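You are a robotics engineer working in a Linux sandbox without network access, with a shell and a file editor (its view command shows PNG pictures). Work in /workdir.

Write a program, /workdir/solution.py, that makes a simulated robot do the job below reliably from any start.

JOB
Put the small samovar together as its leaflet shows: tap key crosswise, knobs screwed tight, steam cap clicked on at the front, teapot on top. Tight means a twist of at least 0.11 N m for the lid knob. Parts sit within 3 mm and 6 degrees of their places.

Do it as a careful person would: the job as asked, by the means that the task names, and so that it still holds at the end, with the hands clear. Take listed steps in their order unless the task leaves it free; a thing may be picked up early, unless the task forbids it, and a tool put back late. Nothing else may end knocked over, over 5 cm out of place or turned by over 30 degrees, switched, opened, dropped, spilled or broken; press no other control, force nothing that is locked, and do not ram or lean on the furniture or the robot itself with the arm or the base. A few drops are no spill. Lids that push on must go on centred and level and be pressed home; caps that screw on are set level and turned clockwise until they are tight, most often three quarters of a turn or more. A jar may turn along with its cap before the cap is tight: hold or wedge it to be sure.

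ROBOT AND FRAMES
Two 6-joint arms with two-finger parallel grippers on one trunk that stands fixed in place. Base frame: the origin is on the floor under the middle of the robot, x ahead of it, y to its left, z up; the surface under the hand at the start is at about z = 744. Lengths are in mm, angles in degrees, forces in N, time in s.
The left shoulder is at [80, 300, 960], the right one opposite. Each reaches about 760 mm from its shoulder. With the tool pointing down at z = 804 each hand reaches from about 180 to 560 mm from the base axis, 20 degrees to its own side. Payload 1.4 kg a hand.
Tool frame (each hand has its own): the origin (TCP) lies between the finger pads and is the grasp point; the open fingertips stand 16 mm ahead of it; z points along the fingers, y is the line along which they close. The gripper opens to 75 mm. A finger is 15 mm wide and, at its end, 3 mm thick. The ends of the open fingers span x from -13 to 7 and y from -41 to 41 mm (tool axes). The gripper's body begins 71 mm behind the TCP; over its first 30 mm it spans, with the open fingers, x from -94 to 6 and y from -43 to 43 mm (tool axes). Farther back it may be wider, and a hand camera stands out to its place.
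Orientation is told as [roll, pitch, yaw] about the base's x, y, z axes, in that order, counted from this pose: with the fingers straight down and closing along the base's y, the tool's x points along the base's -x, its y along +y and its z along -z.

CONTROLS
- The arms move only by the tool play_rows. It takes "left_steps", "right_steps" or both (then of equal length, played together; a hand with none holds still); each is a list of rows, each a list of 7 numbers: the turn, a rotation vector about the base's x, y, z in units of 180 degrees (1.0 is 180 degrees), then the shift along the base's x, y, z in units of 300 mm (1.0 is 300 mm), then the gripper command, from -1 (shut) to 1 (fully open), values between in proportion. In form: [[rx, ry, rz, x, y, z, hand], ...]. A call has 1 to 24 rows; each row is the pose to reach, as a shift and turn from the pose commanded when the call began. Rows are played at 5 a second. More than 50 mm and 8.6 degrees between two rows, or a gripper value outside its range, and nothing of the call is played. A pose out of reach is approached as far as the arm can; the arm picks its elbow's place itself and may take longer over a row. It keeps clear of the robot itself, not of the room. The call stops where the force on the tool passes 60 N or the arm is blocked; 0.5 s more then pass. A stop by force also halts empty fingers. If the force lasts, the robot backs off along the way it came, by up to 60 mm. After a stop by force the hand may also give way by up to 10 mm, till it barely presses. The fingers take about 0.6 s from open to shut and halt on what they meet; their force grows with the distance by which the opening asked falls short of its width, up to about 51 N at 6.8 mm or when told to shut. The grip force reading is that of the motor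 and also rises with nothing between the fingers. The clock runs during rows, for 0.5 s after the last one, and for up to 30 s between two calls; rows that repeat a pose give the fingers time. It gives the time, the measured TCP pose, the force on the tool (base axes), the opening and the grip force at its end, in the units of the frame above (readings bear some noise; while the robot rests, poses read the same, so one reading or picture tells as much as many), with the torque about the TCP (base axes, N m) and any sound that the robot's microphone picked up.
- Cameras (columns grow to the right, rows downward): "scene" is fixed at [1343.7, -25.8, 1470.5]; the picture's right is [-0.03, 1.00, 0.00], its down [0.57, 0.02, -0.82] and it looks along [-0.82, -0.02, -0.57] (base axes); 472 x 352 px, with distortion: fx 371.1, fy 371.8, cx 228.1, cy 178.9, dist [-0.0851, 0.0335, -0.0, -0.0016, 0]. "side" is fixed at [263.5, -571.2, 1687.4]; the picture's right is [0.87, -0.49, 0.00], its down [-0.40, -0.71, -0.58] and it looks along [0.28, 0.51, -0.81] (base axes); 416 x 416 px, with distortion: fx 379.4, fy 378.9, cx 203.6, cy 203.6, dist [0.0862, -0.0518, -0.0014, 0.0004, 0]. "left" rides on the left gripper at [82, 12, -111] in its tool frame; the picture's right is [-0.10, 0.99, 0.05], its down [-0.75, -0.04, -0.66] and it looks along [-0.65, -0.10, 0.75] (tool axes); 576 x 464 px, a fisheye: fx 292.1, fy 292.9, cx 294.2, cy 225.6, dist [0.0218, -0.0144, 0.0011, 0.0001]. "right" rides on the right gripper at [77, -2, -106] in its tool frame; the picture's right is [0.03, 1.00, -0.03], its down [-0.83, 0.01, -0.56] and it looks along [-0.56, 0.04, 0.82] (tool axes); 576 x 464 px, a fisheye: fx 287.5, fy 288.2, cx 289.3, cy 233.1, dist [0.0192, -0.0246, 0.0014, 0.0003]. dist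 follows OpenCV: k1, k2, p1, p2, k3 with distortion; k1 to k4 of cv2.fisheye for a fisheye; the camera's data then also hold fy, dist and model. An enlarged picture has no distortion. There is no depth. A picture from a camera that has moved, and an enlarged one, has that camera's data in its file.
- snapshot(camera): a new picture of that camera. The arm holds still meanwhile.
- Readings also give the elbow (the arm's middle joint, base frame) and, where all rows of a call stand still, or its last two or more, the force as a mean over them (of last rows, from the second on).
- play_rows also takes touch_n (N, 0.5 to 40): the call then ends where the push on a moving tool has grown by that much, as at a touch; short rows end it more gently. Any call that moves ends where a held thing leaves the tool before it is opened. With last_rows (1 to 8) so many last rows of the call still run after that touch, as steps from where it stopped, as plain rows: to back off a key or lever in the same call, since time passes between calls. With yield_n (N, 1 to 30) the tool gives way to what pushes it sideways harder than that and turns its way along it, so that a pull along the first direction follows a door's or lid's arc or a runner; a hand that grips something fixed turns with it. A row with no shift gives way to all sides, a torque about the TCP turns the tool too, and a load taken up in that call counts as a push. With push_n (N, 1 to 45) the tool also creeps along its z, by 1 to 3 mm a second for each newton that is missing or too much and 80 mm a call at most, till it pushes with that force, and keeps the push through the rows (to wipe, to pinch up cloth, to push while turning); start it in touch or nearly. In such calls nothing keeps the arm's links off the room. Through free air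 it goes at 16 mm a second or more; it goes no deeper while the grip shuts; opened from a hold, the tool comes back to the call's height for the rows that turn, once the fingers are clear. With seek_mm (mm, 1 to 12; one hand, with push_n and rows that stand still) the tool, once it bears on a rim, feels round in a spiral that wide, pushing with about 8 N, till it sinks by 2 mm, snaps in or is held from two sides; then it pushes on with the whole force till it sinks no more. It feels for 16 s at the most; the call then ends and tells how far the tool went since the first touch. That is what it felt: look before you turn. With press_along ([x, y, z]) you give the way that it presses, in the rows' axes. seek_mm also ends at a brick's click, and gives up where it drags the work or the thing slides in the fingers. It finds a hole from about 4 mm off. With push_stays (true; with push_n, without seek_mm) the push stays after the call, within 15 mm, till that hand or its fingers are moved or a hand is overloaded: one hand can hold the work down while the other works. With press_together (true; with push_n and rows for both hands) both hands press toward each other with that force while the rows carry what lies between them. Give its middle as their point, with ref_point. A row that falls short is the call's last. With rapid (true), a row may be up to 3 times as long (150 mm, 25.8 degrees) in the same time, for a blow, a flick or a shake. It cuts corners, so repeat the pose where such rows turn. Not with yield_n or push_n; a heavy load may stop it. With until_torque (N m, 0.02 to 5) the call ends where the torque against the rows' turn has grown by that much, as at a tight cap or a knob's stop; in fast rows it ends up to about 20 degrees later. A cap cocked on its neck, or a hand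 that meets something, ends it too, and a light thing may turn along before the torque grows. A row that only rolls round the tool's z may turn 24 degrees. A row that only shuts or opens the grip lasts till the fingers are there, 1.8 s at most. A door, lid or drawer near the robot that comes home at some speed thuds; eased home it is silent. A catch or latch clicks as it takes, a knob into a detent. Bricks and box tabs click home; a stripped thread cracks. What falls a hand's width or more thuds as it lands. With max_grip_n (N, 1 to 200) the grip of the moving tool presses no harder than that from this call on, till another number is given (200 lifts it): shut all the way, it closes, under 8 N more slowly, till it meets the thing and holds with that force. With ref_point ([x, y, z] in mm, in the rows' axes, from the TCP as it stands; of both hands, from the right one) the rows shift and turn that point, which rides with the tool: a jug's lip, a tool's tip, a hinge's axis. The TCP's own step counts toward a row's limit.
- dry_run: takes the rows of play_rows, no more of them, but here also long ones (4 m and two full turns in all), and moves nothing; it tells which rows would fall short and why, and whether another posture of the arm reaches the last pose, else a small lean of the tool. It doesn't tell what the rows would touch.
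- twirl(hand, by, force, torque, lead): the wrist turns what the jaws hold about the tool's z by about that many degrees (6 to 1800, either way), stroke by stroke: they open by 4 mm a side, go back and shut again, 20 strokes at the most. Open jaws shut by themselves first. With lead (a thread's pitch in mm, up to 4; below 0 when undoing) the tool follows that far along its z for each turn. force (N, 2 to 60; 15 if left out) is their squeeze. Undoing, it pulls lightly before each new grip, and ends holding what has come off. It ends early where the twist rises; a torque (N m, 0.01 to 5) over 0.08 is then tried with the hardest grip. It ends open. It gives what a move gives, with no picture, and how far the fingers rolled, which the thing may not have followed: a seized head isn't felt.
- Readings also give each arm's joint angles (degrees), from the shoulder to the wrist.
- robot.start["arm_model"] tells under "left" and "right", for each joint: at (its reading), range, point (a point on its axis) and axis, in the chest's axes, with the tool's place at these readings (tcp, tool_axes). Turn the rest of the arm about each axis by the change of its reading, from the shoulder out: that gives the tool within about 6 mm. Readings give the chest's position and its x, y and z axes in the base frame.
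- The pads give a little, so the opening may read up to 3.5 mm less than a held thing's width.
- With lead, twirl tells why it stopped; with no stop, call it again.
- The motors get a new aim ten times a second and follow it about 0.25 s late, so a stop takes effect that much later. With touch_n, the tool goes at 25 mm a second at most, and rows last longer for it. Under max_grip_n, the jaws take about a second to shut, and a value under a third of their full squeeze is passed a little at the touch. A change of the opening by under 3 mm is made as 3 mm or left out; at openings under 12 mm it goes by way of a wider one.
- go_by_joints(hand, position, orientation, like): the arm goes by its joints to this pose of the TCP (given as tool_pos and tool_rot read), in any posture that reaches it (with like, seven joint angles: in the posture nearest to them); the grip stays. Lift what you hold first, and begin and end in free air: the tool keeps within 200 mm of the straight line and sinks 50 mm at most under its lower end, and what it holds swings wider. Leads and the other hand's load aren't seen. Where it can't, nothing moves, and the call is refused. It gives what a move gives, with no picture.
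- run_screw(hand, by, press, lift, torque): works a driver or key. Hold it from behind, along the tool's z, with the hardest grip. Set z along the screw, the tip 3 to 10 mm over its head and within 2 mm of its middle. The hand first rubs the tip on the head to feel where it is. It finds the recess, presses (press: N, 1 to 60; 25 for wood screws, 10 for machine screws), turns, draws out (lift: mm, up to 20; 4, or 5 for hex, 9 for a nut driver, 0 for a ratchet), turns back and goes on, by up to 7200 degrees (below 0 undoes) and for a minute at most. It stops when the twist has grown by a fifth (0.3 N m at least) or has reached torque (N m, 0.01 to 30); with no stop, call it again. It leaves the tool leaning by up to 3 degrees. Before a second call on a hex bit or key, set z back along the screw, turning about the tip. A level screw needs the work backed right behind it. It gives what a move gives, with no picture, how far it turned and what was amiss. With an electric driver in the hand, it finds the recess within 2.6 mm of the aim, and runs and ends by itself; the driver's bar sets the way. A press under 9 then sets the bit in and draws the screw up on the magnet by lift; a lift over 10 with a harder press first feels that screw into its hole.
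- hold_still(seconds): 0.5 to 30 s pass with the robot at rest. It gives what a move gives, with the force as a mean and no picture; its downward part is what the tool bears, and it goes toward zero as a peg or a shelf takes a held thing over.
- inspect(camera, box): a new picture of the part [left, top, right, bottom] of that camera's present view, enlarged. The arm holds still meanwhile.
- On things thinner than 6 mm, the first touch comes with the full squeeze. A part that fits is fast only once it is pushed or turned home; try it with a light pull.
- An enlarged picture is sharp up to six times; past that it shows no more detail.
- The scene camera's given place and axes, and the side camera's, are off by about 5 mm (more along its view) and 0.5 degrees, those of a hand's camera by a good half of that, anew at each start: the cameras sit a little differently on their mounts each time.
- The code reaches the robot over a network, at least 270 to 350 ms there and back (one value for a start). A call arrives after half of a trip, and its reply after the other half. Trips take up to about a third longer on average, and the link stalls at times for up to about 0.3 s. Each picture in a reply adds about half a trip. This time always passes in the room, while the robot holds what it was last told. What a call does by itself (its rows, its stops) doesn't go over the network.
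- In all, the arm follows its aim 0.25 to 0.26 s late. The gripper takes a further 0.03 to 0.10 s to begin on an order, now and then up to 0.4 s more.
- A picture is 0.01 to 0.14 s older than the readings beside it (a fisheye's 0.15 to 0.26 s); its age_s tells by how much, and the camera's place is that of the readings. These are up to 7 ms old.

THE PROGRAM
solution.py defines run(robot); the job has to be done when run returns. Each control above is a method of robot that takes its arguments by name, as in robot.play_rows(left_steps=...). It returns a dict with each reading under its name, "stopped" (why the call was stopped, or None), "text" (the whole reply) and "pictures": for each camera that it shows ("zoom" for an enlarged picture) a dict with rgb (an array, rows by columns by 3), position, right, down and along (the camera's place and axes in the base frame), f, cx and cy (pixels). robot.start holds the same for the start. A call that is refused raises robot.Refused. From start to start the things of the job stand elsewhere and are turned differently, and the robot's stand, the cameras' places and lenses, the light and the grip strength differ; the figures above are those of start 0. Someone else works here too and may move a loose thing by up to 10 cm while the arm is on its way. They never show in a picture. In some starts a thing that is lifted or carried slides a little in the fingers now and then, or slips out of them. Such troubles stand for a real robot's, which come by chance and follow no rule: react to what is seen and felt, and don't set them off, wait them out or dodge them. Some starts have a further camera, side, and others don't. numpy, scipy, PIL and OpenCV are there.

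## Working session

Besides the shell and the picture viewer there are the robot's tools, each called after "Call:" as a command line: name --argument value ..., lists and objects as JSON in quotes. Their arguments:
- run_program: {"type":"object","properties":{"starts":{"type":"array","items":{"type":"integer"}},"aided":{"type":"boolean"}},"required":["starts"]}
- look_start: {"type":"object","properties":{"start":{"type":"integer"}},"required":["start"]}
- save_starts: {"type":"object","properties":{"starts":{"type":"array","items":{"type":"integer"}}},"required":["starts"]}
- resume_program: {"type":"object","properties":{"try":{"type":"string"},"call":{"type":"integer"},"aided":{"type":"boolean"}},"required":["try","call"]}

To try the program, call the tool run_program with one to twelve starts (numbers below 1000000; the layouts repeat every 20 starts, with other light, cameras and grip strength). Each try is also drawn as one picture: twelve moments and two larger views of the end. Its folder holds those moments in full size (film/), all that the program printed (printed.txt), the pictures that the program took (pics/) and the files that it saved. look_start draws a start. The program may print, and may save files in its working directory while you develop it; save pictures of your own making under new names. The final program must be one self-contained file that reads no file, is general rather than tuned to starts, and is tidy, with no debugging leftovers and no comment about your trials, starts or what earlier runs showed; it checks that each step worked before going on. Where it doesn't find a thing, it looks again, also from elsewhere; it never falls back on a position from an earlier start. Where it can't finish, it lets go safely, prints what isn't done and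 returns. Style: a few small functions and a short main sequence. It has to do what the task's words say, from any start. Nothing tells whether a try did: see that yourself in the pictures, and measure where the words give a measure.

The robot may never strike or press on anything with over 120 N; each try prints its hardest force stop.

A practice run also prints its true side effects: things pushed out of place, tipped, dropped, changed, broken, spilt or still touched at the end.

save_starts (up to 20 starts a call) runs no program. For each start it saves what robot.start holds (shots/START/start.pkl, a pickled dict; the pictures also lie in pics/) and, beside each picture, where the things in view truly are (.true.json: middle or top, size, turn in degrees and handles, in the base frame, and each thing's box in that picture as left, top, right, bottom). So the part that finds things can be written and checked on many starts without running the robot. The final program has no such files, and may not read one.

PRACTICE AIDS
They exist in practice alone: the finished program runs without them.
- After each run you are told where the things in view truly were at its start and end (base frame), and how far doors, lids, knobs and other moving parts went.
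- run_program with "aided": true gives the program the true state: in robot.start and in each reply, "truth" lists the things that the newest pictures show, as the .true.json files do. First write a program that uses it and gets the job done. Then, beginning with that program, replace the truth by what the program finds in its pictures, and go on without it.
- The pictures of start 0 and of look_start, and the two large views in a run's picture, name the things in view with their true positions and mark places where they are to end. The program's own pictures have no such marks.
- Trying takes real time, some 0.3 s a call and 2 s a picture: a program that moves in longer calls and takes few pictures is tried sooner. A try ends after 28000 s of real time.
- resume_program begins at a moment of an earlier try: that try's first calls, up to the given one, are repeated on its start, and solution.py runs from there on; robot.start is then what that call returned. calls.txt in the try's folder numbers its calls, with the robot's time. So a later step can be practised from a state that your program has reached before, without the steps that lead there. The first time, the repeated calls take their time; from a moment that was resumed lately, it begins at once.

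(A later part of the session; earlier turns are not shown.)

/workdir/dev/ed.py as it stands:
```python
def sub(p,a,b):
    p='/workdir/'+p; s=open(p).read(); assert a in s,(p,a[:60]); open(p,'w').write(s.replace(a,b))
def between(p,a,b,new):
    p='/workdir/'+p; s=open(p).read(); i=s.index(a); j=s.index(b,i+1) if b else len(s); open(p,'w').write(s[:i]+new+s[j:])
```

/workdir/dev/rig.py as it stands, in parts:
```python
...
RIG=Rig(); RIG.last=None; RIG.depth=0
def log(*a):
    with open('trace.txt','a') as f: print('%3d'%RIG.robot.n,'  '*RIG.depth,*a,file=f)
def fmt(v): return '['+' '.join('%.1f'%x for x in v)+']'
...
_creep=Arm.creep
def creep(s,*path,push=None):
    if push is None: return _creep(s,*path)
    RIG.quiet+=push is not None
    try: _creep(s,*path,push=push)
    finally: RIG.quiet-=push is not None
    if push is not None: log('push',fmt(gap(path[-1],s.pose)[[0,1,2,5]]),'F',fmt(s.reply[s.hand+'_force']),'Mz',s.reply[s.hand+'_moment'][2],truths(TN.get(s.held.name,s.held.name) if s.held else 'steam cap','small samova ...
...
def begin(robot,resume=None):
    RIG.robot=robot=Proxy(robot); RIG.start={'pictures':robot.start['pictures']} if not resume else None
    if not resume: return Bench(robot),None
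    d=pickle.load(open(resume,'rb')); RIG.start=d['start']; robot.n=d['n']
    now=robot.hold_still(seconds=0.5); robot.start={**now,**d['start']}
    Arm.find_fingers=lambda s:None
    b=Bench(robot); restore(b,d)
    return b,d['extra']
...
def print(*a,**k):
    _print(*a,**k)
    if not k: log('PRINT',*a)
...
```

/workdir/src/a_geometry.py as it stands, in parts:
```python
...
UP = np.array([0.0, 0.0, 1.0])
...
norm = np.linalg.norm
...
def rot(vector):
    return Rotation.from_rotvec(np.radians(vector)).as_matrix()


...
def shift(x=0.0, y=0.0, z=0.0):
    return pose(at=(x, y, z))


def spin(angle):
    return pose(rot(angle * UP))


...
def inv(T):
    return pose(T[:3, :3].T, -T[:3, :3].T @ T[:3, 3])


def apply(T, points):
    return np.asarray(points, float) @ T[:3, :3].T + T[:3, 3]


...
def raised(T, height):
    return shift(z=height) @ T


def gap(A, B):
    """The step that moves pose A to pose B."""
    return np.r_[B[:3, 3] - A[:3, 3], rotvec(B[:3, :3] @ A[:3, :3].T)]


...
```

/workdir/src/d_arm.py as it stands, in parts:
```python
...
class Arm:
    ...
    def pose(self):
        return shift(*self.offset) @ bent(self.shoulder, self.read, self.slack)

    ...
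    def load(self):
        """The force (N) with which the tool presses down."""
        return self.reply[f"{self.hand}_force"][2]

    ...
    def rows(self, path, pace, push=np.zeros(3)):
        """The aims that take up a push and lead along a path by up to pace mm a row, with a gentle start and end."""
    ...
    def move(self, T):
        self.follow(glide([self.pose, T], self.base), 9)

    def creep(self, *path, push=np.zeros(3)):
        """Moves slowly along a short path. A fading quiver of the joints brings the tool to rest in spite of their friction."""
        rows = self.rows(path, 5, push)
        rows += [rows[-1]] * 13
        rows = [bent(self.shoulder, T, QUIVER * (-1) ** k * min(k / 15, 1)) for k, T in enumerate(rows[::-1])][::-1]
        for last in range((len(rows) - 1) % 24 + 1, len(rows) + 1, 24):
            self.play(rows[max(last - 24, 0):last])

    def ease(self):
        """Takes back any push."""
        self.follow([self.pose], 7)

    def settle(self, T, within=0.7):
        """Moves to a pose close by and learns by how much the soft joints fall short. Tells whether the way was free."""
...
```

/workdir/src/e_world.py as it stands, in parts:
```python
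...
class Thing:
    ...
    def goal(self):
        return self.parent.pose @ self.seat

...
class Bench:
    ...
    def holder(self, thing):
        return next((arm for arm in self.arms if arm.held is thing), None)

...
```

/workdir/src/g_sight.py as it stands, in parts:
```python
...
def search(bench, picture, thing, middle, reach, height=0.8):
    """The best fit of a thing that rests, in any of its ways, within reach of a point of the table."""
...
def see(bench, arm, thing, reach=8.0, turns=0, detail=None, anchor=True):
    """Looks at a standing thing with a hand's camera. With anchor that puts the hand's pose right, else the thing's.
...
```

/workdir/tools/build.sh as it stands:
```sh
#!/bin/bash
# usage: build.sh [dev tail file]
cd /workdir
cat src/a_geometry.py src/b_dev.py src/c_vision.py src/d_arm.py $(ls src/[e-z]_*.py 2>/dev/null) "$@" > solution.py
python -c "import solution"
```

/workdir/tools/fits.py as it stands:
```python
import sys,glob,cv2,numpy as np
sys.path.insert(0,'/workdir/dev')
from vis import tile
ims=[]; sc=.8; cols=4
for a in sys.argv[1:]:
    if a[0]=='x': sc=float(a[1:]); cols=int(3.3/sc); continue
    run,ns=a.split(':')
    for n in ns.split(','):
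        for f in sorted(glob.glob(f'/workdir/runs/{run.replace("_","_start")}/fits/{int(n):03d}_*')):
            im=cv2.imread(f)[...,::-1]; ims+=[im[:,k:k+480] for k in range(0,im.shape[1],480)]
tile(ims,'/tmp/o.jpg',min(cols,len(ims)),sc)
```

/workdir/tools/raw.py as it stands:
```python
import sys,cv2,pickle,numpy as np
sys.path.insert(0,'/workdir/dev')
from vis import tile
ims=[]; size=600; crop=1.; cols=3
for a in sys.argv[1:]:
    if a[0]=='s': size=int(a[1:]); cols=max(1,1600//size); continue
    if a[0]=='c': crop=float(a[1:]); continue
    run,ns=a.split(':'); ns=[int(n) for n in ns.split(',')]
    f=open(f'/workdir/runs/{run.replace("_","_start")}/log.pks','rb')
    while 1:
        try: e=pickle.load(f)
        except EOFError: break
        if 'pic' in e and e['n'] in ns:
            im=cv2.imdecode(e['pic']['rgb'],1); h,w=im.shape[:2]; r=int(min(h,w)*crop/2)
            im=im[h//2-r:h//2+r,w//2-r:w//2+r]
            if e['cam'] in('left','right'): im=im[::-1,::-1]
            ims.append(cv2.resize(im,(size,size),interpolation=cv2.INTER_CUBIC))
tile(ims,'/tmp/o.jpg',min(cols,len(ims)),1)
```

```bash
cd /workdir; sed -i "s/plan (lid knob \\\\d|steam cap|\\\\w+) (\\\\w+) lean/plan (.*) (left|right) lean/" tools/knobs.py; python tools/knobs.py '02[89]' 14
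```

```text
/028_start0 140 lid knob 1 l 75.0 ahead 1.1 side 0.7 tilt 0 yaw 1 left -1.8
/028_start0 327 lid knob 2 l 90.0 ahead 0.6 side -1.4 tilt 1 yaw -1 left -2.1
028_start15 187 lid knob 1 l 25.0 ahead 0.0 side -1.9 tilt 0 yaw 1 left 0.1
028_start15 355 lid knob 2 l 30.0 ahead 1.9 side -1.4 tilt 0 yaw 0 left 7.6
028_start15 371 lid knob 2 l 30.0 ahead 1.0 side -2.4 tilt 1 yaw 0 left 6.5
028_start15 385 lid knob 2 l 30.0 ahead 1.0 side -2.3 tilt 0 yaw 1 left 6.6
028_start15 404 lid knob 2 l 30.0 ahead 0.3 side -2.4 tilt 0 yaw 1 left 6.8
028_start15 418 lid knob 2 l 30.0 ahead 1.3 side -0.7 tilt 0 yaw 1 left 0.0
028_start15 620 steam cap l 20.0 ahead 0.9 side -1.2 tilt 0 yaw 0 left -1.9
/028_start7 123 lid knob 1 l 20.0 ahead 1.0 side 0.0 tilt 0 yaw 0 left 0.6
/028_start7 287 lid knob 2 l 55.0 ahead 2.0 side -0.2 tilt 0 yaw 0 left -0.1
/028_start7 475 steam cap r 15.0 ahead 1.3 side 0.5 tilt 0 yaw -0 left -1.8
/029_start0 174 lid knob 1 l 70.0 ahead 0.7 side 1.8 tilt 0 yaw -1 left 5.6
/029_start0 188 lid knob 1 l 70.0 ahead 1.1 side 0.7 tilt 0 yaw -1 left -1.1
/029_start0 350 lid knob 2 l 90.0 ahead 1.4 side -1.2 tilt 0 yaw -1 left 4.7
/029_start0 363 lid knob 2 l 90.0 ahead 3.1 side -2.8 tilt 0 yaw 0 left 5.0
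/029_start0 381 lid knob 2 l 90.0 ahead 0.4 side -1.0 tilt 0 yaw -1 left 5.4
/029_start0 396 lid knob 2 l 90.0 ahead 0.2 side -2.3 tilt 0 yaw -1 left -2.3
/029_start0 578 steam cap r 35.0 ahead -0.1 side 0.6 tilt 0 yaw -0 left -2.5
029_start12 135 lid knob 1 l 80.0 ahead 0.5 side -1.6 tilt 0 yaw 0 left -1.2
029_start12 295 lid knob 2 r 25.0 ahead 1.8 side 1.4 tilt 0 yaw 1 left 0.0
029_start12 456 steam cap r 15.0 ahead -0.0 side 0.6 tilt 0 yaw 0 left 5.3
029_start12 472 steam cap r 15.0 ahead 1.0 side -0.3 tilt 0 yaw 0 left 4.9
029_start12 488 steam cap r 15.0 ahead 2.0 side 1.7 tilt 0 yaw 0 left -1.5
029_start13 133 lid knob 1 l 65.0 ahead 1.6 side 1.0 tilt 0 yaw -0 left 5.6
029_start13 147 lid knob 1 l 65.0 ahead 2.0 side 0.0 tilt 0 yaw -0 left 5.6
029_start13 164 lid knob 1 l 65.0 ahead 2.9 side 0.4 tilt 0 yaw -0 left 5.8
029_start13 181 lid knob 1 l 65.0 ahead 0.6 side -1.8 tilt 0 yaw -0 left 5.8
029_start13 194 lid knob 1 l 65.0 ahead 2.0 side -0.0 tilt 0 yaw -1 left 5.7
029_start13 209 lid knob 1 l 65.0 ahead 2.5 side 1.3 tilt 0 yaw -0 left 5.9
029_start13 223 lid knob 1 l 65.0 ahead 1.6 side 0.8 tilt 1 yaw -0 left 5.5
029_start13 239 lid knob 1 l 65.0 ahead 1.2 side 1.8 tilt 0 yaw -0 left 6.1
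029_start13 253 lid knob 1 l 65.0 ahead 1.6 side 0.8 tilt 0 yaw -1 left 5.4
029_start13 282 lid knob 1 l 65.0 ahead 1.6 side 0.8 tilt 0 yaw -1 left 5.9
029_start13 296 lid knob 1 l 65.0 ahead 1.6 side 1.0 tilt 0 yaw -0 left 4.6
029_start13 309 lid knob 1 l 65.0 ahead 2.9 side 0.6 tilt 0 yaw -1 left 5.2
029_start13 325 lid knob 1 l 65.0 ahead 2.9 side 0.3 tilt 0 yaw -1 left 5.4
/029_start4 129 lid knob 1 l 80.0 ahead 0.6 side -5.9 tilt 1 yaw 6 left 5.3
/029_start4 146 lid knob 1 l 80.0 ahead 3.2 side 0.8 tilt 0 yaw -0 left 5.5
/029_start4 167 lid knob 1 l 80.0 ahead -0.1 side -6.8 tilt 0 yaw 7 left 4.7
/029_start4 190 lid knob 1 l 80.0 ahead 5.0 side 2.1 tilt 0 yaw 0 left 5.1
/029_start4 213 lid knob 1 l 80.0 ahead 0.7 side -9.0 tilt 1 yaw 9 left 4.3
/029_start4 234 lid knob 1 l 80.0 ahead 1.1 side -5.6 tilt 0 yaw 6 left 4.7
/029_start4 252 lid knob 1 l 80.0 ahead 3.7 side -0.8 tilt 0 yaw 1 left 4.7
/029_start4 270 lid knob 1 l 80.0 ahead 2.4 side -3.5 tilt 0 yaw 4 left 4.7
/029_start4 285 lid knob 1 l 80.0 ahead 1.6 side -4.8 tilt 0 yaw 6 left 4.7
/029_start4 320 lid knob 1 l 80.0 ahead 5.6 side -1.3 tilt 0 yaw -1 left 5.2
/029_start4 350 lid knob 1 l 80.0 ahead 3.3 side -3.9 tilt 0 yaw 4 left 4.8
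/029_start4 374 lid knob 1 l 80.0 ahead 3.7 side -0.0 tilt 0 yaw 1 left 4.9
/029_start4 398 lid knob 1 l 80.0 ahead 1.9 side -6.3 tilt 0 yaw 6 left 4.6
/029_start5 230 lid knob 1 r 45.0 ahead 2.1 side 1.0 tilt 0 yaw -1 left -0.6
/029_start5 436 lid knob 2 r 40.0 ahead 1.7 side 3.0 tilt 0 yaw -0 left 6.5
/029_start5 452 lid knob 2 r 40.0 ahead 2.6 side 2.0 tilt 0 yaw -0 left 6.4
/029_start5 466 lid knob 2 r 40.0 ahead 1.6 side 1.1 tilt 0 yaw -0 left -0.6
/029_start5 615 steam cap r 20.0 ahead 1.3 side 1.9 tilt 0 yaw -1 left -2.0
/029_start8 195 lid knob 1 l 55.0 ahead 1.8 side 1.5 tilt 0 yaw -1 left -1.1
/029_start8 350 lid knob 2 r 45.0 ahead 2.9 side 0.8 tilt 0 yaw -0 left 3.5
/029_start8 364 lid knob 2 r 45.0 ahead 2.7 side 1.9 tilt 0 yaw -0 left 6.1
/029_start8 380 lid knob 2 r 45.0 ahead 1.8 side 1.9 tilt 0 yaw -0 left -0.4
/029_start8 538 steam cap r 15.0 ahead 1.4 side 1.2 tilt 0 yaw 0 left -1.2
```

```bash
cd /workdir; for a in 029_start5:436 028_start15:371 029_start8:350 029_start13:147; do grep -B2 -A1 -E "^ *${a#*:} +settle" runs/${a%:*}/trace.txt | cut -c1-170; done; python tools/fits.py 029_5:432,433,434,435 028_15:367,368,369,370 029_8:347,348,349 029_13:144,145,146
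```

```text
431      held lid knob 2 0.45/553 hold [2.2 0.0 14.3] axis [-64.7 0.1 -76.3] to goal [0.3 0.4 17.0 -0.0 0.1 0.0]
433      see r lid 0.56/632 off [3.3 11.7 5.1] slack [0.0 0.3 0.9 -4.6] err[3.9 5.9 5.7] yaw-0 tilt0/0
436      settle r x3 left [-0.1 0.1 -0.5 0.0 -0.0 0.1] sag [-0.2 0.7 1.9] 
439      lower r x3 left [-4.8 -0.2 -6.5 -0.3 1.5 0.2] sag [-0.2 0.7 1.9] 6.5
365      held lid knob 2 0.64/462 hold [0.9 -0.0 14.3] axis [-47.9 -0.2 -87.8] to goal [-0.2 -0.1 16.5 -0.0 -0.0 0.0]
367      see l lid 0.53/697 off [3.2 -2.4 -5.3] slack [0.2 2.2 -0.8 4.8] err[-4.3 1.4 -3.4] yaw0 tilt0/0
371      settle l x4 left [-0.1 0.4 -0.8 0.1 -0.0 0.0] sag [-0.7 -1.5 1.4] 
374      lower l x3 left [-3.8 1.1 -6.5 0.7 1.1 -0.1] sag [-0.7 -1.5 1.4] 6.5
345      held lid knob 2 0.51/533 hold [3.2 0.1 12.7] axis [-70.6 -0.1 -70.9] to goal [-0.5 -0.3 16.8 0.1 0.2 0.0]
347      see r lid 0.58/691 off [-8.4 -6.8 -7.5] slack [-0.2 -1.4 0.8 -1.6] err[2.6 -10.1 -5.4] yaw-0 tilt0/0
350      settle r x3 left [-0.3 0.5 0.7 -0.0 0.1 -0.1] sag [0.4 0.5 0.8] 
353      lower r x3 left [-4.1 -0.8 -3.5 -0.2 1.1 -0.1] sag [0.4 0.5 0.8] 3.5
143      held lid knob 1 0.61/570 hold [3.8 0.1 13.1] axis [-90.8 -0.1 -41.9] to goal [1.3 0.6 16.4 -0.2 -0.1 0.0]
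145      see l lid 0.51/680 off [2.5 -3.9 -8.5] slack [0.1 1.2 -0.4 -0.8] err[-1.6 -3.6 -5.5] yaw-0 tilt0/0
147      settle l x2 left [-0.5 0.4 0.2 0.0 0.1 -0.0] sag [0.1 -0.6 0.1] 
150      lower l x3 left [-3.1 2.5 -5.6 0.6 1.3 0.1] sag [0.1 -0.6 0.1] 5.6
```

View /tmp/o.jpg

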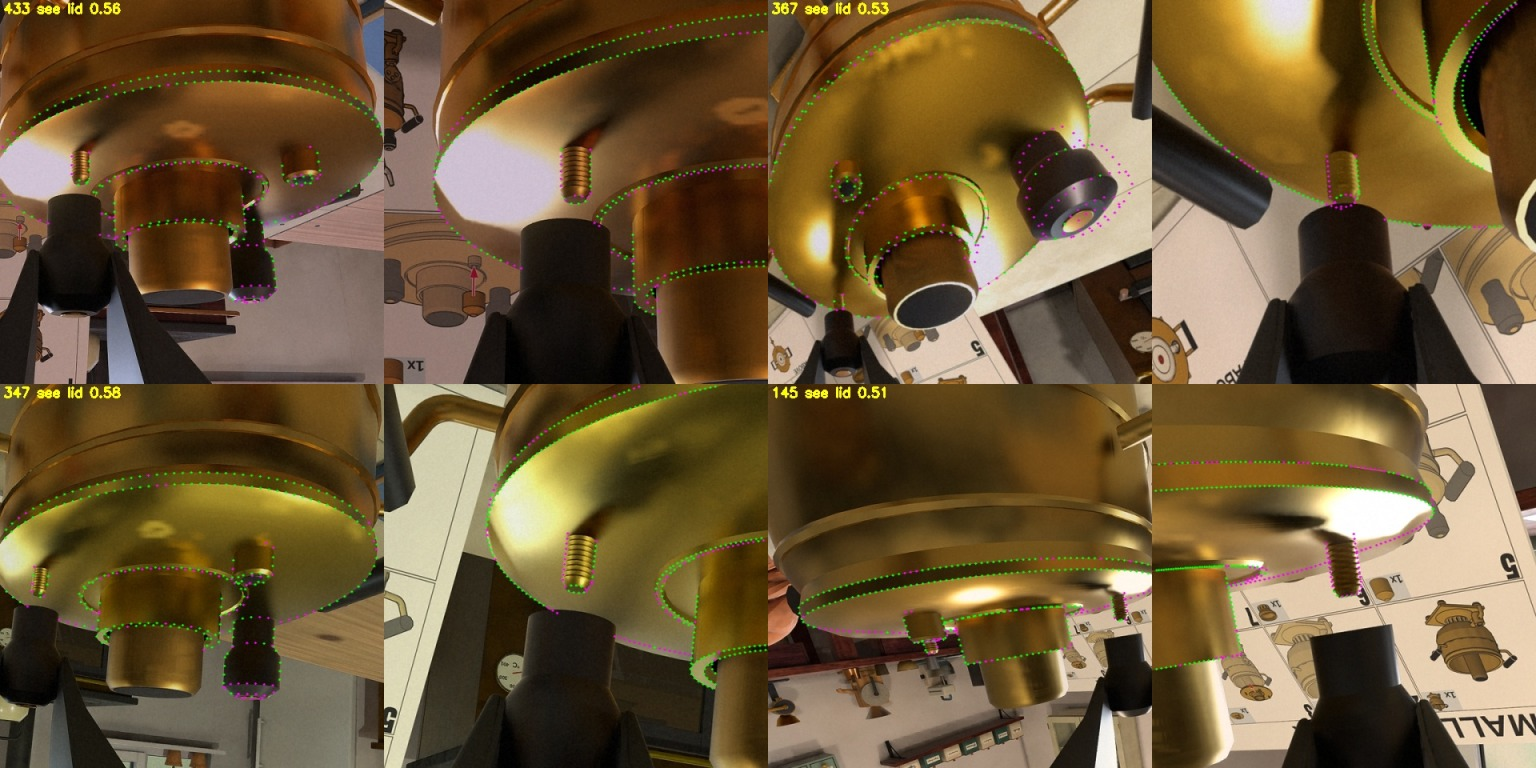

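```bash
cd /workdir; cat > tools/knobs.py <<'E'
import re,sys,glob,pickle,numpy as np
from scipy.spatial.transform import Rotation as Ro
for d in sorted(glob.glob('/workdir/runs/%s*'%sys.argv[1])):
    want={}; lean=None; ends={}
    for l in open(d+'/trace.txt'):
        m=re.search(r'plan (.*) (left|right) lean (\S+)',l)
        if m: name,hand,lean=m.groups(); k=0
        if ' settle ' in l: n=int(l.split()[0])
        if ' lower ' in l and ('knob' in name or 'cap' in name or 'key' in name):
            if k<2: want[n]=(name,hand,lean,float(l.split()[-1]))
            k+=1
        m=re.search(r'(\d+) +=== checkpoint (.*) seated',l)
        if m: ends[m[2]]=int(m[1])
    f=open(d+'/log.pks','rb'); E={}
    while 1:
        try: e=pickle.load(f)
        except EOFError: break
        if e['call']=='play_rows': E[e['n']]=e
    def rel(e,name,hand):
        P=np.array(e['st'][hand+'_tool_pos']); L=[t for t in e['truth'] if t['name']=='small samovar'+' lid'*('key' not in name)]; K=[t for t in e['truth'] if t['name']==name.rstrip(' 12')]
        return np.array(min(K,key=lambda t:np.linalg.norm(t['centre']-P))['centre'])-L[0]['centre']
    o=[]
    for n,(name,hand,lean,left) in want.items():
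        if name not in ends: continue
        try: v=rel(E[n],name,hand)-rel(E[ends[name]-1],name,hand)
        except Exception: continue
        y=Ro.from_euler('xyz',E[n]['st'][hand+'_tool_rot'],degrees=True).apply([0,1,0]); a=np.cross(y,[0,0,1])
        if np.linalg.norm(v[:2])<30: o.append('%s %s%s (%.1f %.1f)%s'%(name[-3:],hand[0],lean[:-2],v@a,v@y,'' if left<2.5 else ' X'))
    print(d[-11:],' | '.join(o))
E
python tools/knobs.py '02[0-9]'
```

```text
020_start14 
/020_start3 
/020_start8 
021_start14 
/021_start3 
/021_start8 
/022_start3 
/023_start0 cap r35 (0.4 -1.1)
023_start12 
023_start15 
/023_start4 cap r-30 (-0.9 0.3)
/023_start7 cap r15 (0.0 -0.4)
/023_start9 cap r10 (-0.4 -0.7)
/024_start4 
/025_start4 
/026_start4 
/027_start4 
/028_start0 key l25 (0.0 1.6) | b 1 l75 (0.4 -0.5) | b 2 l90 (0.0 -0.4)
028_start12 key r25 (1.0 0.9)
028_start15 key r45 (-1.0 -0.9) X | key r45 (0.1 -0.3) | b 1 l25 (-0.6 -1.8) | b 2 l30 (1.4 -0.9) X | b 2 l30 (0.5 -1.7) X | cap l20 (0.0 -0.9)
/028_start4 key r25 (-1.2 -0.0)
/028_start7 key l25 (-0.2 -1.7) | b 1 l20 (0.7 -0.9) | b 2 l55 (1.0 -0.2) | cap r15 (0.9 -0.9)
/028_start8 key r25 (-0.8 1.7)
/029_start0 key l25 (0.0 1.6) | b 1 l70 (-0.9 0.1) X | b 1 l70 (-0.5 -0.9) | b 2 l90 (1.0 -0.4) X | b 2 l90 (2.7 -2.0) X | cap r35 (-0.5 -0.7)
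/029_start1 
029_start12 key r25 (-0.0 0.9) | b 1 l80 (0.1 -1.9) | b 2 r25 (0.3 2.9) | cap r15 (-0.0 1.8) X | cap r15 (1.0 0.8) X
029_start13 key r45 (0.0 0.8) | b 1 l65 (0.9 0.6) X | b 1 l65 (1.3 -0.4) X | b 2 l65 (0.3 -1.1) | cap l15 (1.7 -2.9) X | cap l15 (2.1 -0.9)
029_start21 
/029_start4 key r25 (-1.2 -0.0)
029_start41 
/029_start5 key r25 (-1.8 0.0) | b 1 r45 (0.2 -0.1) | b 2 r40 (1.1 2.7) X | b 2 r40 (2.1 1.7) X | cap r20 (1.0 0.8)
/029_start8 key r25 (-1.0 3.1) | b 1 l55 (1.5 -1.2) | b 2 r45 (4.1 0.5) X | b 2 r45 (0.3 2.4) X | cap r15 (1.3 0.9)
/029_start9 key l40 (0.0 3.3) X | key l40 (1.0 1.1)
```

```bash
cd /workdir; cat > dev/mkcp.py <<'E'
import sys,pickle,glob
d='/workdir/runs/'+sys.argv[1].replace('_','_start'); n=int(sys.argv[2]); f=open(d+'/log.pks','rb'); st=None
while 1:
    try: e=pickle.load(f)
    except EOFError: break
    if e['call']=='case' and e['after']['n']==n: st=e['after']
c=pickle.load(open(sorted(glob.glob(d+'/cp_*.pkl'))[0],'rb'))
pickle.dump(dict(st,start=c['start'],extra={}),open(d+'/cp_%03d.pkl'%n,'wb')); print('ok')
E
python dev/mkcp.py 029_13 145; cd dev; python - <<'E'
from ed import *
sub('src/d_arm.py',"def creep(self, *path, push=np.zeros(3)):","def creep(self, *path, push=np.zeros(3), pace=5.0):")
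sub('src/d_arm.py',"rows = self.rows(path, 5, push)","rows = self.rows(path, pace, push)")
sub('dev/rig.py',"""def creep(s,*path,push=None):
    if push is None: return _creep(s,*path)""","""def creep(s,*path,push=None,**k):
    if push is None: return _creep(s,*path,**k)""")
sub('dev/rig.py',"try: _creep(s,*path,push=push)","try: _creep(s,*path,push=push,**k)")
E
cat > r2.py <<'E'
def run(robot):
    b,_=begin(robot,'/workdir/runs/029_start13/cp_145.pkl'); k=b.knobs[0]; a=b.holder(k)
    now=a.pose@a.hold; goal=raised(k.goal@spin(gap(k.goal,now)[5]),k.rest); T=goal@inv(a.hold)
    y=T[:3,1]; x=np.cross(y,UP); RIG.quiet=1
    def show(*t):
        g=gap(T,a.pose); log('PROBE',*t,fmt([g[:3]@x,g[:3]@y,g[2]]),'F',fmt(a.reply['left_force']),a.reply['time_s'])
    for F,u,v in [(3,0,0),(3,2,0),(3,-2,0),(3,0,2),(3,0,-2),(3,-4,0),(1.5,0,0),(1.5,2,0),(1.5,0,2),(1.5,0,-2),(1.5,-4,0)]:
        U=shift(*(u*x+v*y))@T
        a.settle(raised(U,11),.6)
        a.creep(raised(U,5),push=-F*UP); show('down',F,u,v)
        for r in (1.2,2.4,3.6):
            if gap(T,a.pose)[2]<3: break
            a.creep(*[shift(*(rot(t*UP)@[r,0,0]))@raised(U,4) for t in range(0,400,20)],push=-F*UP,pace=1); show('ring',r)
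        a.creep(raised(U,0),push=-F*UP); show('end')
        a.ease(); a.move(raised(a.pose,14))
    see(b,a,b.lid,5,10)
E
cd ..; tools/build.sh dev/rig.py dev/r2.py
```

```text
ok
```

Call:
resume_program --try "029_start13" --call 145 --aided true

```text
start 13: the program ran to its end; ended at 590 s after 80 calls; force stops 0; side effects: sv knob1 is still touched; picture: runs/030_start13/film.png
truly, at the start (base frame, mm): small samovar middle [402.0, 95.0, 843.0], turned -97.0 degrees; tap key middle [300.0, 275.0, 781.0], turned 84.0 degrees; small samovar lid middle [496.0, 378.0, 768.0], turned 166.0 degrees; samovar crown middle [496.0, -115.0, 771.0], turned 99.0 degrees; spotted teapot middle [427.0, -165.0, 782.0], turned 143.0 degrees; spotted teapot lid middle [525.0, -187.0, 767.0], turned -113.0 degrees; lid knob middle [288.0, 442.0, 764.0], turned -171.0 degrees; lid knob middle [294.0, 359.0, 764.0], turned -154.0 degrees; steam cap middle [343.0, -96.0, 762.0], turned 175.0 degrees; teapot board middle [436.0, -153.0, 749.0], turned -82.0 degrees; orange t-shirt middle [522.0, -428.0, 775.0], its own corners (two of the hem, then the upper outer ends) [[535.0, -506.0, 745.0], [519.0, -435.0, 745.0], [615.0, -368.0, 744.0], [452.0, -491.0, 744.0]], the middle of its top edge [536.0, -342.0, 748.0], 21% lying open; samovar lid board middle [374.0, 373.0, 758.0], turned -79.0 degrees; samovar leaflet middle [755.0, -75.0, 876.0], turned -78.0 degrees
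truly, at the end (base frame, mm): small samovar middle [402.0, 96.0, 843.0], turned -98.0 degrees; tap key middle [334.0, 105.0, 838.0], turned 82.0 degrees; small samovar lid middle [434.0, 92.0, 906.0], turned -88.0 degrees; samovar crown middle [496.0, -115.0, 771.0], turned 99.0 degrees; spotted teapot middle [427.0, -165.0, 782.0], turned 143.0 degrees; spotted teapot lid middle [525.0, -187.0, 767.0], turned -113.0 degrees; lid knob middle [288.0, 442.0, 764.0], turned 1.0 degrees; lid knob middle [433.0, 145.0, 925.0], turned 168.0 degrees; steam cap middle [343.0, -96.0, 762.0], turned 175.0 degrees; samovar lid board middle [374.0, 373.0, 758.0], turned -79.0 degrees; teapot board middle [436.0, -153.0, 749.0], turned -82.0 degrees; samovar leaflet middle [755.0, -75.0, 876.0], turned -78.0 degrees
```

```bash
cd /workdir; grep -E "PROBE|see" runs/030_start13/trace.txt | cut -c7-140
```

```text
ROBE down 3 0 0 [-3.7 -0.7 -1.5] F [-0.1 0.2 1.8] 366.0
ROBE end [-3.1 -0.7 -2.1] F [-3.2 0.7 4.2] 369.9
ROBE down 3 2 0 [-2.3 1.2 -1.6] F [2.1 -1.8 0.7] 387.5
ROBE end [-1.0 -0.5 -2.1] F [-4.3 1.6 5.2] 391.3
ROBE down 3 -2 0 [-6.1 -0.5 -1.8] F [-0.7 0.2 2.0] 408.9
ROBE end [-5.3 -1.2 -2.1] F [-4.8 2.1 5.2] 412.7
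ROBE down 3 0 2 [-5.0 1.8 -1.6] F [-4.0 1.1 1.6] 430.3
ROBE end [-2.4 0.1 -2.2] F [-2.6 1.4 4.4] 434.2
ROBE down 3 0 -2 [-4.8 -3.2 -1.7] F [0.0 0.2 2.3] 451.8
ROBE end [-3.0 -1.1 -2.1] F [-3.7 1.2 4.3] 455.6
ROBE down 3 -4 0 [-9.3 -0.7 -1.9] F [0.2 -0.6 3.2] 479.3
ROBE end [-7.0 -0.5 -2.3] F [-4.1 1.0 2.5] 483.2
ROBE down 1.5 0 0 [-5.5 0.4 -1.3] F [-0.8 0.0 1.9] 500.4
ROBE end [-2.5 -0.4 -1.7] F [-0.6 -0.1 0.8] 504.2
ROBE down 1.5 2 0 [-2.3 -0.9 -1.1] F [-0.9 0.4 1.4] 521.2
ROBE end [-1.7 -0.3 -1.7] F [-3.1 1.7 4.4] 525.0
ROBE down 1.5 0 2 [-5.0 0.8 -1.2] F [0.4 -0.6 0.7] 541.7
ROBE end [-3.6 0.3 -2.0] F [-3.0 1.9 2.3] 545.6
ROBE down 1.5 0 -2 [-4.1 -1.0 -1.5] F [0.0 -0.2 0.9] 562.2
ROBE end [-3.0 -1.6 -1.8] F [-3.9 2.0 2.8] 566.1
ROBE down 1.5 -4 0 [-8.9 -1.1 -1.5] F [0.3 0.6 1.2] 582.7
ROBE end [-6.4 -0.1 -1.8] F [-3.5 0.8 2.3] 586.5
ee l lid 0.48/317 off [1.9 -2.6 -12.8] slack [0.1 0.8 -0.4 -0.8] err[-0.6 -4.6 -7.5] yaw-0 tilt1/2
```

```bash
cd /workdir; cat > tools/bias.py <<'E'
import sys,glob,pickle,numpy as np,collections
seat={'lid knob 1':('lid',[-52.6,0,13]),'lid knob 2':('lid',[52.6,0,13]),'steam cap':('lid',[0,-48,13]),'tap key':('samovar',[0,-102.1,65.6]),'lid':('samovar',[0,0,146]),'crown':('lid',[0,0,31]),'teapot':('lid',[0,0,62]),'teapot lid':('teapot',[0,0,53])}
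R=collections.defaultdict(list)
for d in sorted(glob.glob('/workdir/runs/%s*'%sys.argv[1])):
    f=open(d+'/log.pks','rb'); last=None
    while 1:
        try: e=pickle.load(f)
        except EOFError: break
        if e['call']!='see': continue
        if last and e['thing'] in seat and last['thing']==seat[e['thing']][0] and e['n']-last['n']==1 and min(e['match'],last['match'])>.25:
            p=(last['pose']@np.r_[seat[e['thing']][1],1])[:3]; v=e['pose'][:3,3]-p; los=p-(e['tool']@e['mount'])[:3,3]
            a=los*[1,1,0]; el=np.degrees(np.arctan2(-los[2],np.linalg.norm(a))); a/=np.linalg.norm(a)
            R[e['thing'].rstrip(' 12')].append((el,v@a,v@np.cross([0,0,1],a),v[2],np.linalg.norm(los)))
        last=e
for k,v in R.items():
    v=np.array(sorted(v)); print(k,len(v),'median',np.median(v,0).round(1),'sd',v.std(0).round(1)); print('    ',' '.join('%d:%.1f/%.1f'%tuple(x[:3]) for x in v))
E
python tools/bias.py '02[89]'
```

```text
tap key 13 median [ 5.270e+01  5.000e-01  2.000e-01 -1.000e-01  2.249e+02] sd [4.5 0.4 0.2 0.5 7.3]
     41:0.6/0.3 42:0.6/0.5 42:-0.7/0.1 51:0.5/-0.1 52:0.5/0.0 52:0.5/0.3 52:0.8/0.2 52:0.4/0.2 52:0.7/0.0 53:1.3/-0.0 53:0.2/0.3 54:0.6/0.4 54:0.5/0.3
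lid 52 median [ 4.860e+01  0.000e+00 -1.000e-01  6.000e-01  2.195e+02] sd [ 9.2  0.8  0.6  0.4 18.9]
     23:-1.1/-1.0 30:0.6/0.8 31:-0.1/-0.3 31:-0.2/-0.2 31:0.5/-0.5 32:-0.0/0.9 32:0.5/-0.4 32:0.5/-0.5 33:-1.0/-0.6 35:0.2/-0.6 36:0.6/-0.6 37:0.7/-0.3 37:0.5/0.8 37:0.4/-0.0 39:-1.0/0.4 39:-1.6/0.5 40:-0.0/0.2 41:0.3/-0.1 43:-0.3/0.7 44:-1.2/1.1 46:-0.2/-0.3 47:-0.2/0.3 47:-1.1/-0.3 48:-0.9/0.7 48:-0.3/0.1 48:-0.3/0.3 48:-1.2/-0.3 48:0.2/-0.2 48:-1.5/0.6 48:0.7/0.6 49:0.7/0.3 49:0.1/-0.4 49:-0.2/0.4 49:-1.5/0.5 50:-1.5/0.5 50:0.0/-0.9 51:0.1/1.1 52:0.7/-0.1 53:0.1/-0.1 53:0.4/-0.9 54:0.1/0.3 54:0.8/0.7 54:0.1/-0.3 54:0.0/0.7 55:0.7/0.4 55:0.1/-1.3 58:-1.7/0.3 58:-1.4/-0.7 58:-1.6/-0.2 58:-1.5/-0.1 59:0.1/-0.2 59:0.4/-0.3
lid knob 37 median [ 3.760e+01 -2.500e+00  1.000e-01  2.200e+00  2.031e+02] sd [10.5  0.4  0.6  1.8 13.2]
     8:-2.6/0.3 9:-3.0/0.1 9:-2.4/-0.2 17:-2.5/0.4 19:-2.2/0.4 26:-2.5/0.1 26:-2.6/0.4 26:-2.6/-0.1 27:-2.6/0.3 28:-2.5/0.0 31:-2.7/-0.0 34:-2.1/0.1 34:-2.1/-0.0 35:-2.6/-0.3 36:-2.8/0.0 36:-1.8/0.2 36:-2.8/-0.1 37:-2.6/0.4 37:-1.9/0.2 37:-3.0/-0.1 38:-2.8/0.1 39:-2.2/0.5 40:-2.3/0.2 40:-2.9/0.1 41:-2.9/-2.7 41:-1.8/0.0 42:-2.6/-0.0 42:-1.7/0.3 42:-1.9/0.2 43:-2.5/0.3 43:-2.5/0.0 44:-1.9/0.2 44:-2.3/0.1 45:-2.8/0.1 46:-2.0/-0.2 46:-2.0/-2.3 46:-1.9/0.4
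steam cap 15 median [ 5.370e+01 -1.200e+00  1.000e-01  2.800e+00  2.103e+02] sd [4.5 0.3 0.2 0.6 4.5]
     44:-1.8/0.3 44:-1.6/-0.0 44:-1.3/-0.1 49:-1.4/0.3 50:-1.2/0.3 50:-1.4/-0.1 52:-1.2/0.2 53:-1.2/0.2 54:-1.4/0.1 54:-0.7/0.1 55:-1.1/0.2 55:-1.2/-0.2 56:-1.4/-0.0 57:-1.1/0.3 57:-0.8/0.1
crown 7 median [ 35.4  -0.4  -0.4  -0.3 221.3] sd [5.4 1.  0.7 0.3 9.6]
     26:2.0/-0.4 27:-1.2/-0.6 32:-0.6/-0.4 35:0.6/0.4 39:-0.4/-1.0 39:-0.4/1.4 41:1.2/0.1
teapot 14 median [ 41.5  -1.8  -0.6   0.4 218.2] sd [ 8.   1.2  1.4  0.8 21.8]
     25:-3.0/2.0 33:-3.5/2.1 34:0.2/2.2 34:-1.6/-1.1 35:-3.0/2.1 38:-1.1/-1.2 39:-2.3/-2.1 43:0.4/-1.2 48:-1.8/-0.9 48:-2.2/0.3 48:-1.9/-1.0 49:0.0/-0.9 51:-2.0/0.2 52:-0.5/-0.3
teapot lid 5 median [ 39.3   0.9   0.4  -0.8 203.3] sd [3.1 0.6 0.5 0.3 6.1]
     33:-0.2/-0.2 36:1.5/1.2 39:0.8/0.4 40:0.9/-0.1 42:0.9/0.5
```

```bash
cd /workdir/dev; cat cal2.py cal3.py calib.py replay.py bundle.py core.py
```

```text
import sys; sys.path.insert(0,'/workdir/dev')
from replay import cases
from bundle import *
runs=sys.argv[1].split(','); P=params(); items=[]
for e in cases(runs,lambda c:c['thing'] in('lid','samovar') and (c['seated'] or c['after']['n']%int(sys.argv[2])==0)):
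    if e['fit'].match<.27: continue
    pics,shape,T=e['last']; b=e['b']
    which=('stack' if e['seated'] else 'lid') if e['thing']=='lid' else 'covered' if b.lid.seated else 'body'
    for p in pics: p.blockers=p.blockers+[(t.shape,T@inv(e['obj'].pose)@t.pose) for t in b.stack(e['obj']) if t not in(b.lid,b.body)]
    items.append(Item(pics,'joint',T,T,[30,30,30,*[.7 if e['fn']=='see' else 3]*2,5],(which,),3 if which=='stack' else 1,e['id'])); items[-1].match=e['fit'].match
p={**{'l.'+k:v for k,v in P['lid'].items()},**{'b.'+k:v for k,v in P['body'].items()}}
free=[k for k in p if k not in 'l.R l.z1 l.zm l.zc b.R b.zr b.zn1 b.zi b.fx b.fr b.zc'.split()]
def rep(): print({w:round(np.mean([i.match for i in items if i.args==(w,)]),3) for w in('lid','body','covered','stack')})
rep(); p=bundle(items,'joint',p,free,(2,1.5,1.5,1.2,1,1,1,1),sig=1.); rep()
for n,c in(('lid','l.'),('body','b.')): store(n,{k[2:]:v for k,v in p.items() if k[:2]==c})
show([i for i in items if i.args==('stack',)][:3],p,500,3)
import sys; sys.path.insert(0,'/workdir/dev')
from replay import cases
from bundle import *
runs=sys.argv[1].split(','); n=sys.argv[2]; fixed=sys.argv[3].split(); P=params(); items=[]
name=dict(pot='teapot',potlid='teapot lid',crown='crown',cap='steam cap')[n]
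for e in cases(runs,lambda c:c['thing']==name):
    if e['fit'].match<float(sys.argv[4]): continue
    pics,shape,T=e['last']; b=e['b']
    for p in pics: p.blockers=p.blockers+[(t.shape,T@inv(e['obj'].pose)@t.pose) for t in b.stack(e['obj'])]
    if n=='pot' and e['fn']!='see': T=best_turn(pics[0],shape,T,12)
    items.append(Item(pics[:1],n,T,T,[30,30,30,*[1 if e['fn']=='see' else 3]*2,5],(),1,e['id'])); items[-1].match=e['fit'].match
print(np.mean([i.match for i in items]))
p=P[n]; p=bundle(items,n,p,[k for k in p if k not in fixed],(4,3,3,2,2,1.5,1.5,1.2,1,1,1,1),sig=1.5)
if len(sys.argv)>5: store(n,p)
items.sort(key=lambda i:i.match); print([round(i.match,2) for i in items])
show(items[:2]+items[-1:],p,520,3)
import sys; sys.path.insert(0,'/workdir/dev')
from models import *
from vis import tile, load, toolT
import pickle, glob
from proxy import read_log
def views(runs):
    out=[]
    for f in sorted(sum((glob.glob(f'/workdir/runs/{r}*/log.pks') for r in runs),[])):
        for e in read_log(f):
            if 'pic' in e: e['id']=f.split('/')[3]+':%d'%e['n']; out.append(e)
    for f in sorted(sum((glob.glob(f'/workdir/runs/{r}*/log.pkl') for r in runs),[])):
        for i,e in enumerate(pickle.load(open(f,'rb'))):
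            e['id']=f.split('/')[3]+':%d'%i; out.append(e)
    return out
KEY={v:k for k,v in NAME.items()}; KEY.update(samovar='body',tap='body')
def first_fit(e,n,shape):
    pic=Picture(e['pic']); pic.blockers=blockers(e); c=[t for t in e['truth'] if t['name']==NAME[n]]
    if not c: return None
    t=min(c,key=lambda t:norm(pic.project(np.array(t['centre'],float))-pic.size/2))
    hand=e['cam'] in HANDS
    return pic,locate([pic],shape,true_poses(n,t,shape),30 if hand else 15,[20,20,20,5,5,5] if hand else [10,10,10,1,1,1],4),t
if __name__=='__main__':
    P=params(); n=sys.argv[1]; shape=build(n,P[n]); ims=[]
    V=[e for e in views(sys.argv[2].split(',')) if KEY.get(e['name'])==n]
    sel=eval(sys.argv[3]) if len(sys.argv)>3 else range(len(V))
    for k in sel:
        e=V[k]; r=first_fit(e,n,shape)
        if r is None: continue
        pic,f,t=r; im=draw(pic,[(shape,f.pose)],size=int(sys.argv[4]) if len(sys.argv)>4 else 300); cv2.putText(im,f'{k} {f.match:.2f}',(4,14),0,.5,(255,255,0),1); ims.append(im)
    tile(ims,'/tmp/o.jpg',int(sys.argv[5]) if len(sys.argv)>5 else 6); print(len(V))
import os; os.environ['OPENBLAS_NUM_THREADS']='1'
import sys,glob,time; sys.path[:0]=['/workdir/dev','/workdir']
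os.makedirs('/tmp/rp',exist_ok=True); os.chdir('/tmp/rp')
import solution as S
from solution import *
from vis import tile
S.save_fit=lambda *a:None; S.log=lambda *a:None
def entries(path):
    with open(path,'rb') as f:
        while 1:
            try: yield pickle.load(f)
            except (EOFError,pickle.UnpicklingError): return
def dec(p): return {**p,'rgb':cv2.imdecode(p['rgb'],1)}
class Fake:
    n=0; truth=None
    def note(s,e): pass
    def snapshot(s,camera): return {'pictures':{camera:dec(s.snaps[camera])}}
    def inspect(s,**k): s.last=s.queue.pop(0) if s.queue else s.last; return {'pictures':{'zoom':dec(s.last)}}
Arm.find_fingers=lambda s:None
def cases(runs,pick=lambda c:True):
    for f in sorted(sum((glob.glob(f'/workdir/runs/{r.replace("_","_start")}{"" if "_" in r else "*"}/log.pks') for r in runs),[])):
        R=Fake(); R.snaps={}; pics=[]; b=None
        for e in entries(f):
            R.truth=e.get('truth') or R.truth
            if e['call']=='snapshot': R.snaps[e['cam']]=e['pic']; R.start={**e['st'],'pictures':{}}
            if e['call']=='inspect': pics=pics[-5:]+[e]
            if e['call']=='case':
                k=HANDS.index(e['hand']); e['thing']=e['args'][0] if e['fn']!='see_held' else e['before']['arms'][k]['held']
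                e['id']=f.split('/')[3].replace('start','')+':%d'%e['after']['n']; e['seated']=e['before']['things'][e['thing']]['seated']
                if not pick(e): continue
                RIG.robot=R; b=b or Bench(R); N=restore(b,e['before']); R.queue=[p['pic'] for p in pics if p['n']>e['before']['n']]
                t=time.process_time()
                e['fit']=getattr(S,e['fn'])(b,b.arms[k],*[N[a] if isinstance(a,str) else a for a in e['args']],**e['kw'])
                e['time']=time.process_time()-t; e['last']=RIG.last; e['b']=b; e['arm']=b.arms[k]; e['obj']=N[e['thing']]; e['truth']=R.truth
                yield e
def overlay(e,k=0,size=500):
    pics,shape,T=e['last']; im=M.draw(pics[k],[(shape,T)],size=size); cv2.putText(im,'%s %.2f'%(e['id'],e['fit'].match),(4,16),0,.55,(255,255,0),2); return im
if __name__=='__main__':
    G={}
    for e in cases(sys.argv[1].split(','),eval('lambda c:'+(sys.argv[2] if len(sys.argv)>2 else 'True'))):
        G.setdefault((e['fn'],e['thing'].rstrip('12 '),e['seated']),[]).append((e['match'],e['fit'].match,e['time'],e['id']))
    for k,v in sorted(G.items()):
        a=np.array([x[:3] for x in v]); print(*k,len(v),'old %.3f new %.3f t %.1f'%tuple(a.mean(0)),'worst',*['%s %.2f'%(x[3],x[1]) for x in sorted(v,key=lambda x:x[1])[:3]])
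import sys; sys.path.insert(0,'/workdir/dev')
from calib import *
from scipy.spatial import cKDTree
class Item:
    def __init__(s,pics,n,T,prior,spread,args=(),w=1.,id=''): s.pics,s.n,s.T,s.prior,s.spread,s.args,s.w,s.id=pics,n,T,prior,np.array(spread,float),args,w,id; s.match=0
def edge_of(shape,P,W):
    e=shape.edges; a=e[:,:3]; d=e[:,3:6]-a; L=norm(d,axis=1)+1e-9; u=d/L[:,None]
    t=(P@u.T-(a*u).sum(1))
    d2=(P*P).sum(1)[:,None]-2*P@a.T+(a*a).sum(1)-t*t+np.maximum(0,np.maximum(-t,t-L))**2+(1-W@u.T)
    k=d2.argmin(1); return k,t[np.arange(len(k)),k]/L[k]
def dedges(s0,s1,eps):
    a,b=s0.edges[:,:6],s1.edges[:,:6]
    if a.shape==b.shape and abs(a-b).max()<6*eps: return (b-a)/eps
    b=np.vstack([b,b[:,[3,4,5,0,1,2]]]); d,k=cKDTree(b).query(a); return (b[k]-a)/eps*(d<10*eps)[:,None]
def bundle(items,n,p,free,widths,sig=1.5,p0=None,count=400,minmatch=0.,scale=None):
    p=dict(p); p0=dict(p0 or p); free=[k for k in free]; eps=.02
    for width in widths:
        cache={}
        def shp(args):
            if args not in cache:
                s0=build(n,p,*args); cache[args]=s0,np.stack([dedges(s0,build(n,{**p,k:p[k]+eps},*args),eps) for k in free],-1)
            return cache[args]
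        H=np.eye(len(free))/sig**2; g=np.array([p0[k]-p[k] for k in free])/sig**2; back=[]
        for it in items:
            s,D=shp(it.args); f=refine(it.pics,s,it.T,it.prior,it.spread,(width,),count); it.T=f.pose; it.match=f.match
            if f.match<=minmatch: continue
            rows=[]
            for pic in it.pics:
                P,W=outline(pic,s,it.T,count)
                if len(P)<6: continue
                off,tr,J=pull(pic,it.T,P,W,width); k,t=edge_of(s,P,W)
                dP=D[k,:3]*(1-t)[:,None,None]+D[k,3:]*t[:,None,None]
                rows.append((off,tr,J,np.einsum('ni,nik->nk',J[:,:3]@it.T[:3,:3],dP)))
            off,tr,J,K=map(np.concatenate,zip(*rows)); w=tr/(2.5*width)**2*it.w
            S=np.diag(1/it.spread**2); A=(J.T*w)@J+S; B=(J.T*w)@K; a=(J.T*w)@off+S@gap(it.T,it.prior)
            AB=np.linalg.solve(A,np.c_[B,a]); H+=(K.T*w)@K-B.T@AB[:,:-1]; g+=(K.T*w)@off-B.T@AB[:,-1]; back.append((it,AB))
        d=np.linalg.solve(H,g)
        for k,x in zip(free,d): p[k]+=x
        for it,AB in back: it.T=moved(it.T,AB[:,-1]-AB[:,:-1]@d)
    sd=np.sqrt(np.diag(np.linalg.inv(H)))
    print(n,'match %.3f'%np.mean([it.match for it in items]),len(back),'/',len(items),' '.join('%s=%.2f%s'%(k,p[k],'(%.1f)'%s if s>.15 else '') for k,s in zip(free,sd)))
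    return p
def store(n,p):
    f='/workdir/dev/params.json'; d=json.load(open(f)) if os.path.exists(f) else {}
    d[n]={k:round(float(v),3) for k,v in p.items()}; json.dump(d,open(f,'w'))
def show(items,p,size=400,cols=4,out='/tmp/o.jpg',crop=None):
    ims=[]
    for k,it in enumerate(items):
        im=draw(it.pics[0],[(build(it.n,p,*it.args),it.T)],size=size); cv2.putText(im,f'{it.id} {it.match:.2f}',(4,14),0,.45,(255,255,0),1); ims.append(im if crop is None else im[crop])
    tile(ims,out,cols)
def readT(st,h): return pose(Rotation.from_euler('xyz',st[h+'_tool_rot'],degrees=True).as_matrix()@np.diag([-1.,1,-1]),st[h+'_tool_pos'])
def gather(n,p,runs,minmatch=0.15):
    shape=build(n,p); items=[]; last=None
    for e in views(runs):
        if e['name']=='tap' and n=='body':
            if last is not None and last[0]==e['st']['time_s'] and len(last[1].pics)==1:
                pic=Picture(e['pic']); pic.blockers=blockers(e)
                if norm(pic.pose[:3,3]-last[1].pics[0].pose[:3,3])<1: last[1].pics.append(pic)
            continue
        if KEY.get(e['name'])!=n: continue
        r=first_fit(e,n,shape)
        if r is None: continue
        pic,f,t=r; hand=e['cam'] in HANDS
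        if f.match<minmatch: continue
        it=Item([pic],n,f.pose,f.pose,[30,30,30,6,6,6] if hand else [30,30,30,2,2,2],id=e['id'][4:].replace('start','')); it.match=f.match; it.e=e; it.t=t
        items.append(it); last=e['st']['time_s'],it
    return items
import os
os.environ['OPENBLAS_NUM_THREADS']='1'
for f in ('a_geometry','c_vision'): exec(compile(open(f'/workdir/src/{f}.py').read(),f'/workdir/src/{f}.py','exec'))
cv2.setNumThreads(1)
```

```bash
cd /workdir; python tools/raw.py s780 029_4:115,119 029_13:144 029_8:346
```

```text
(no output)
```

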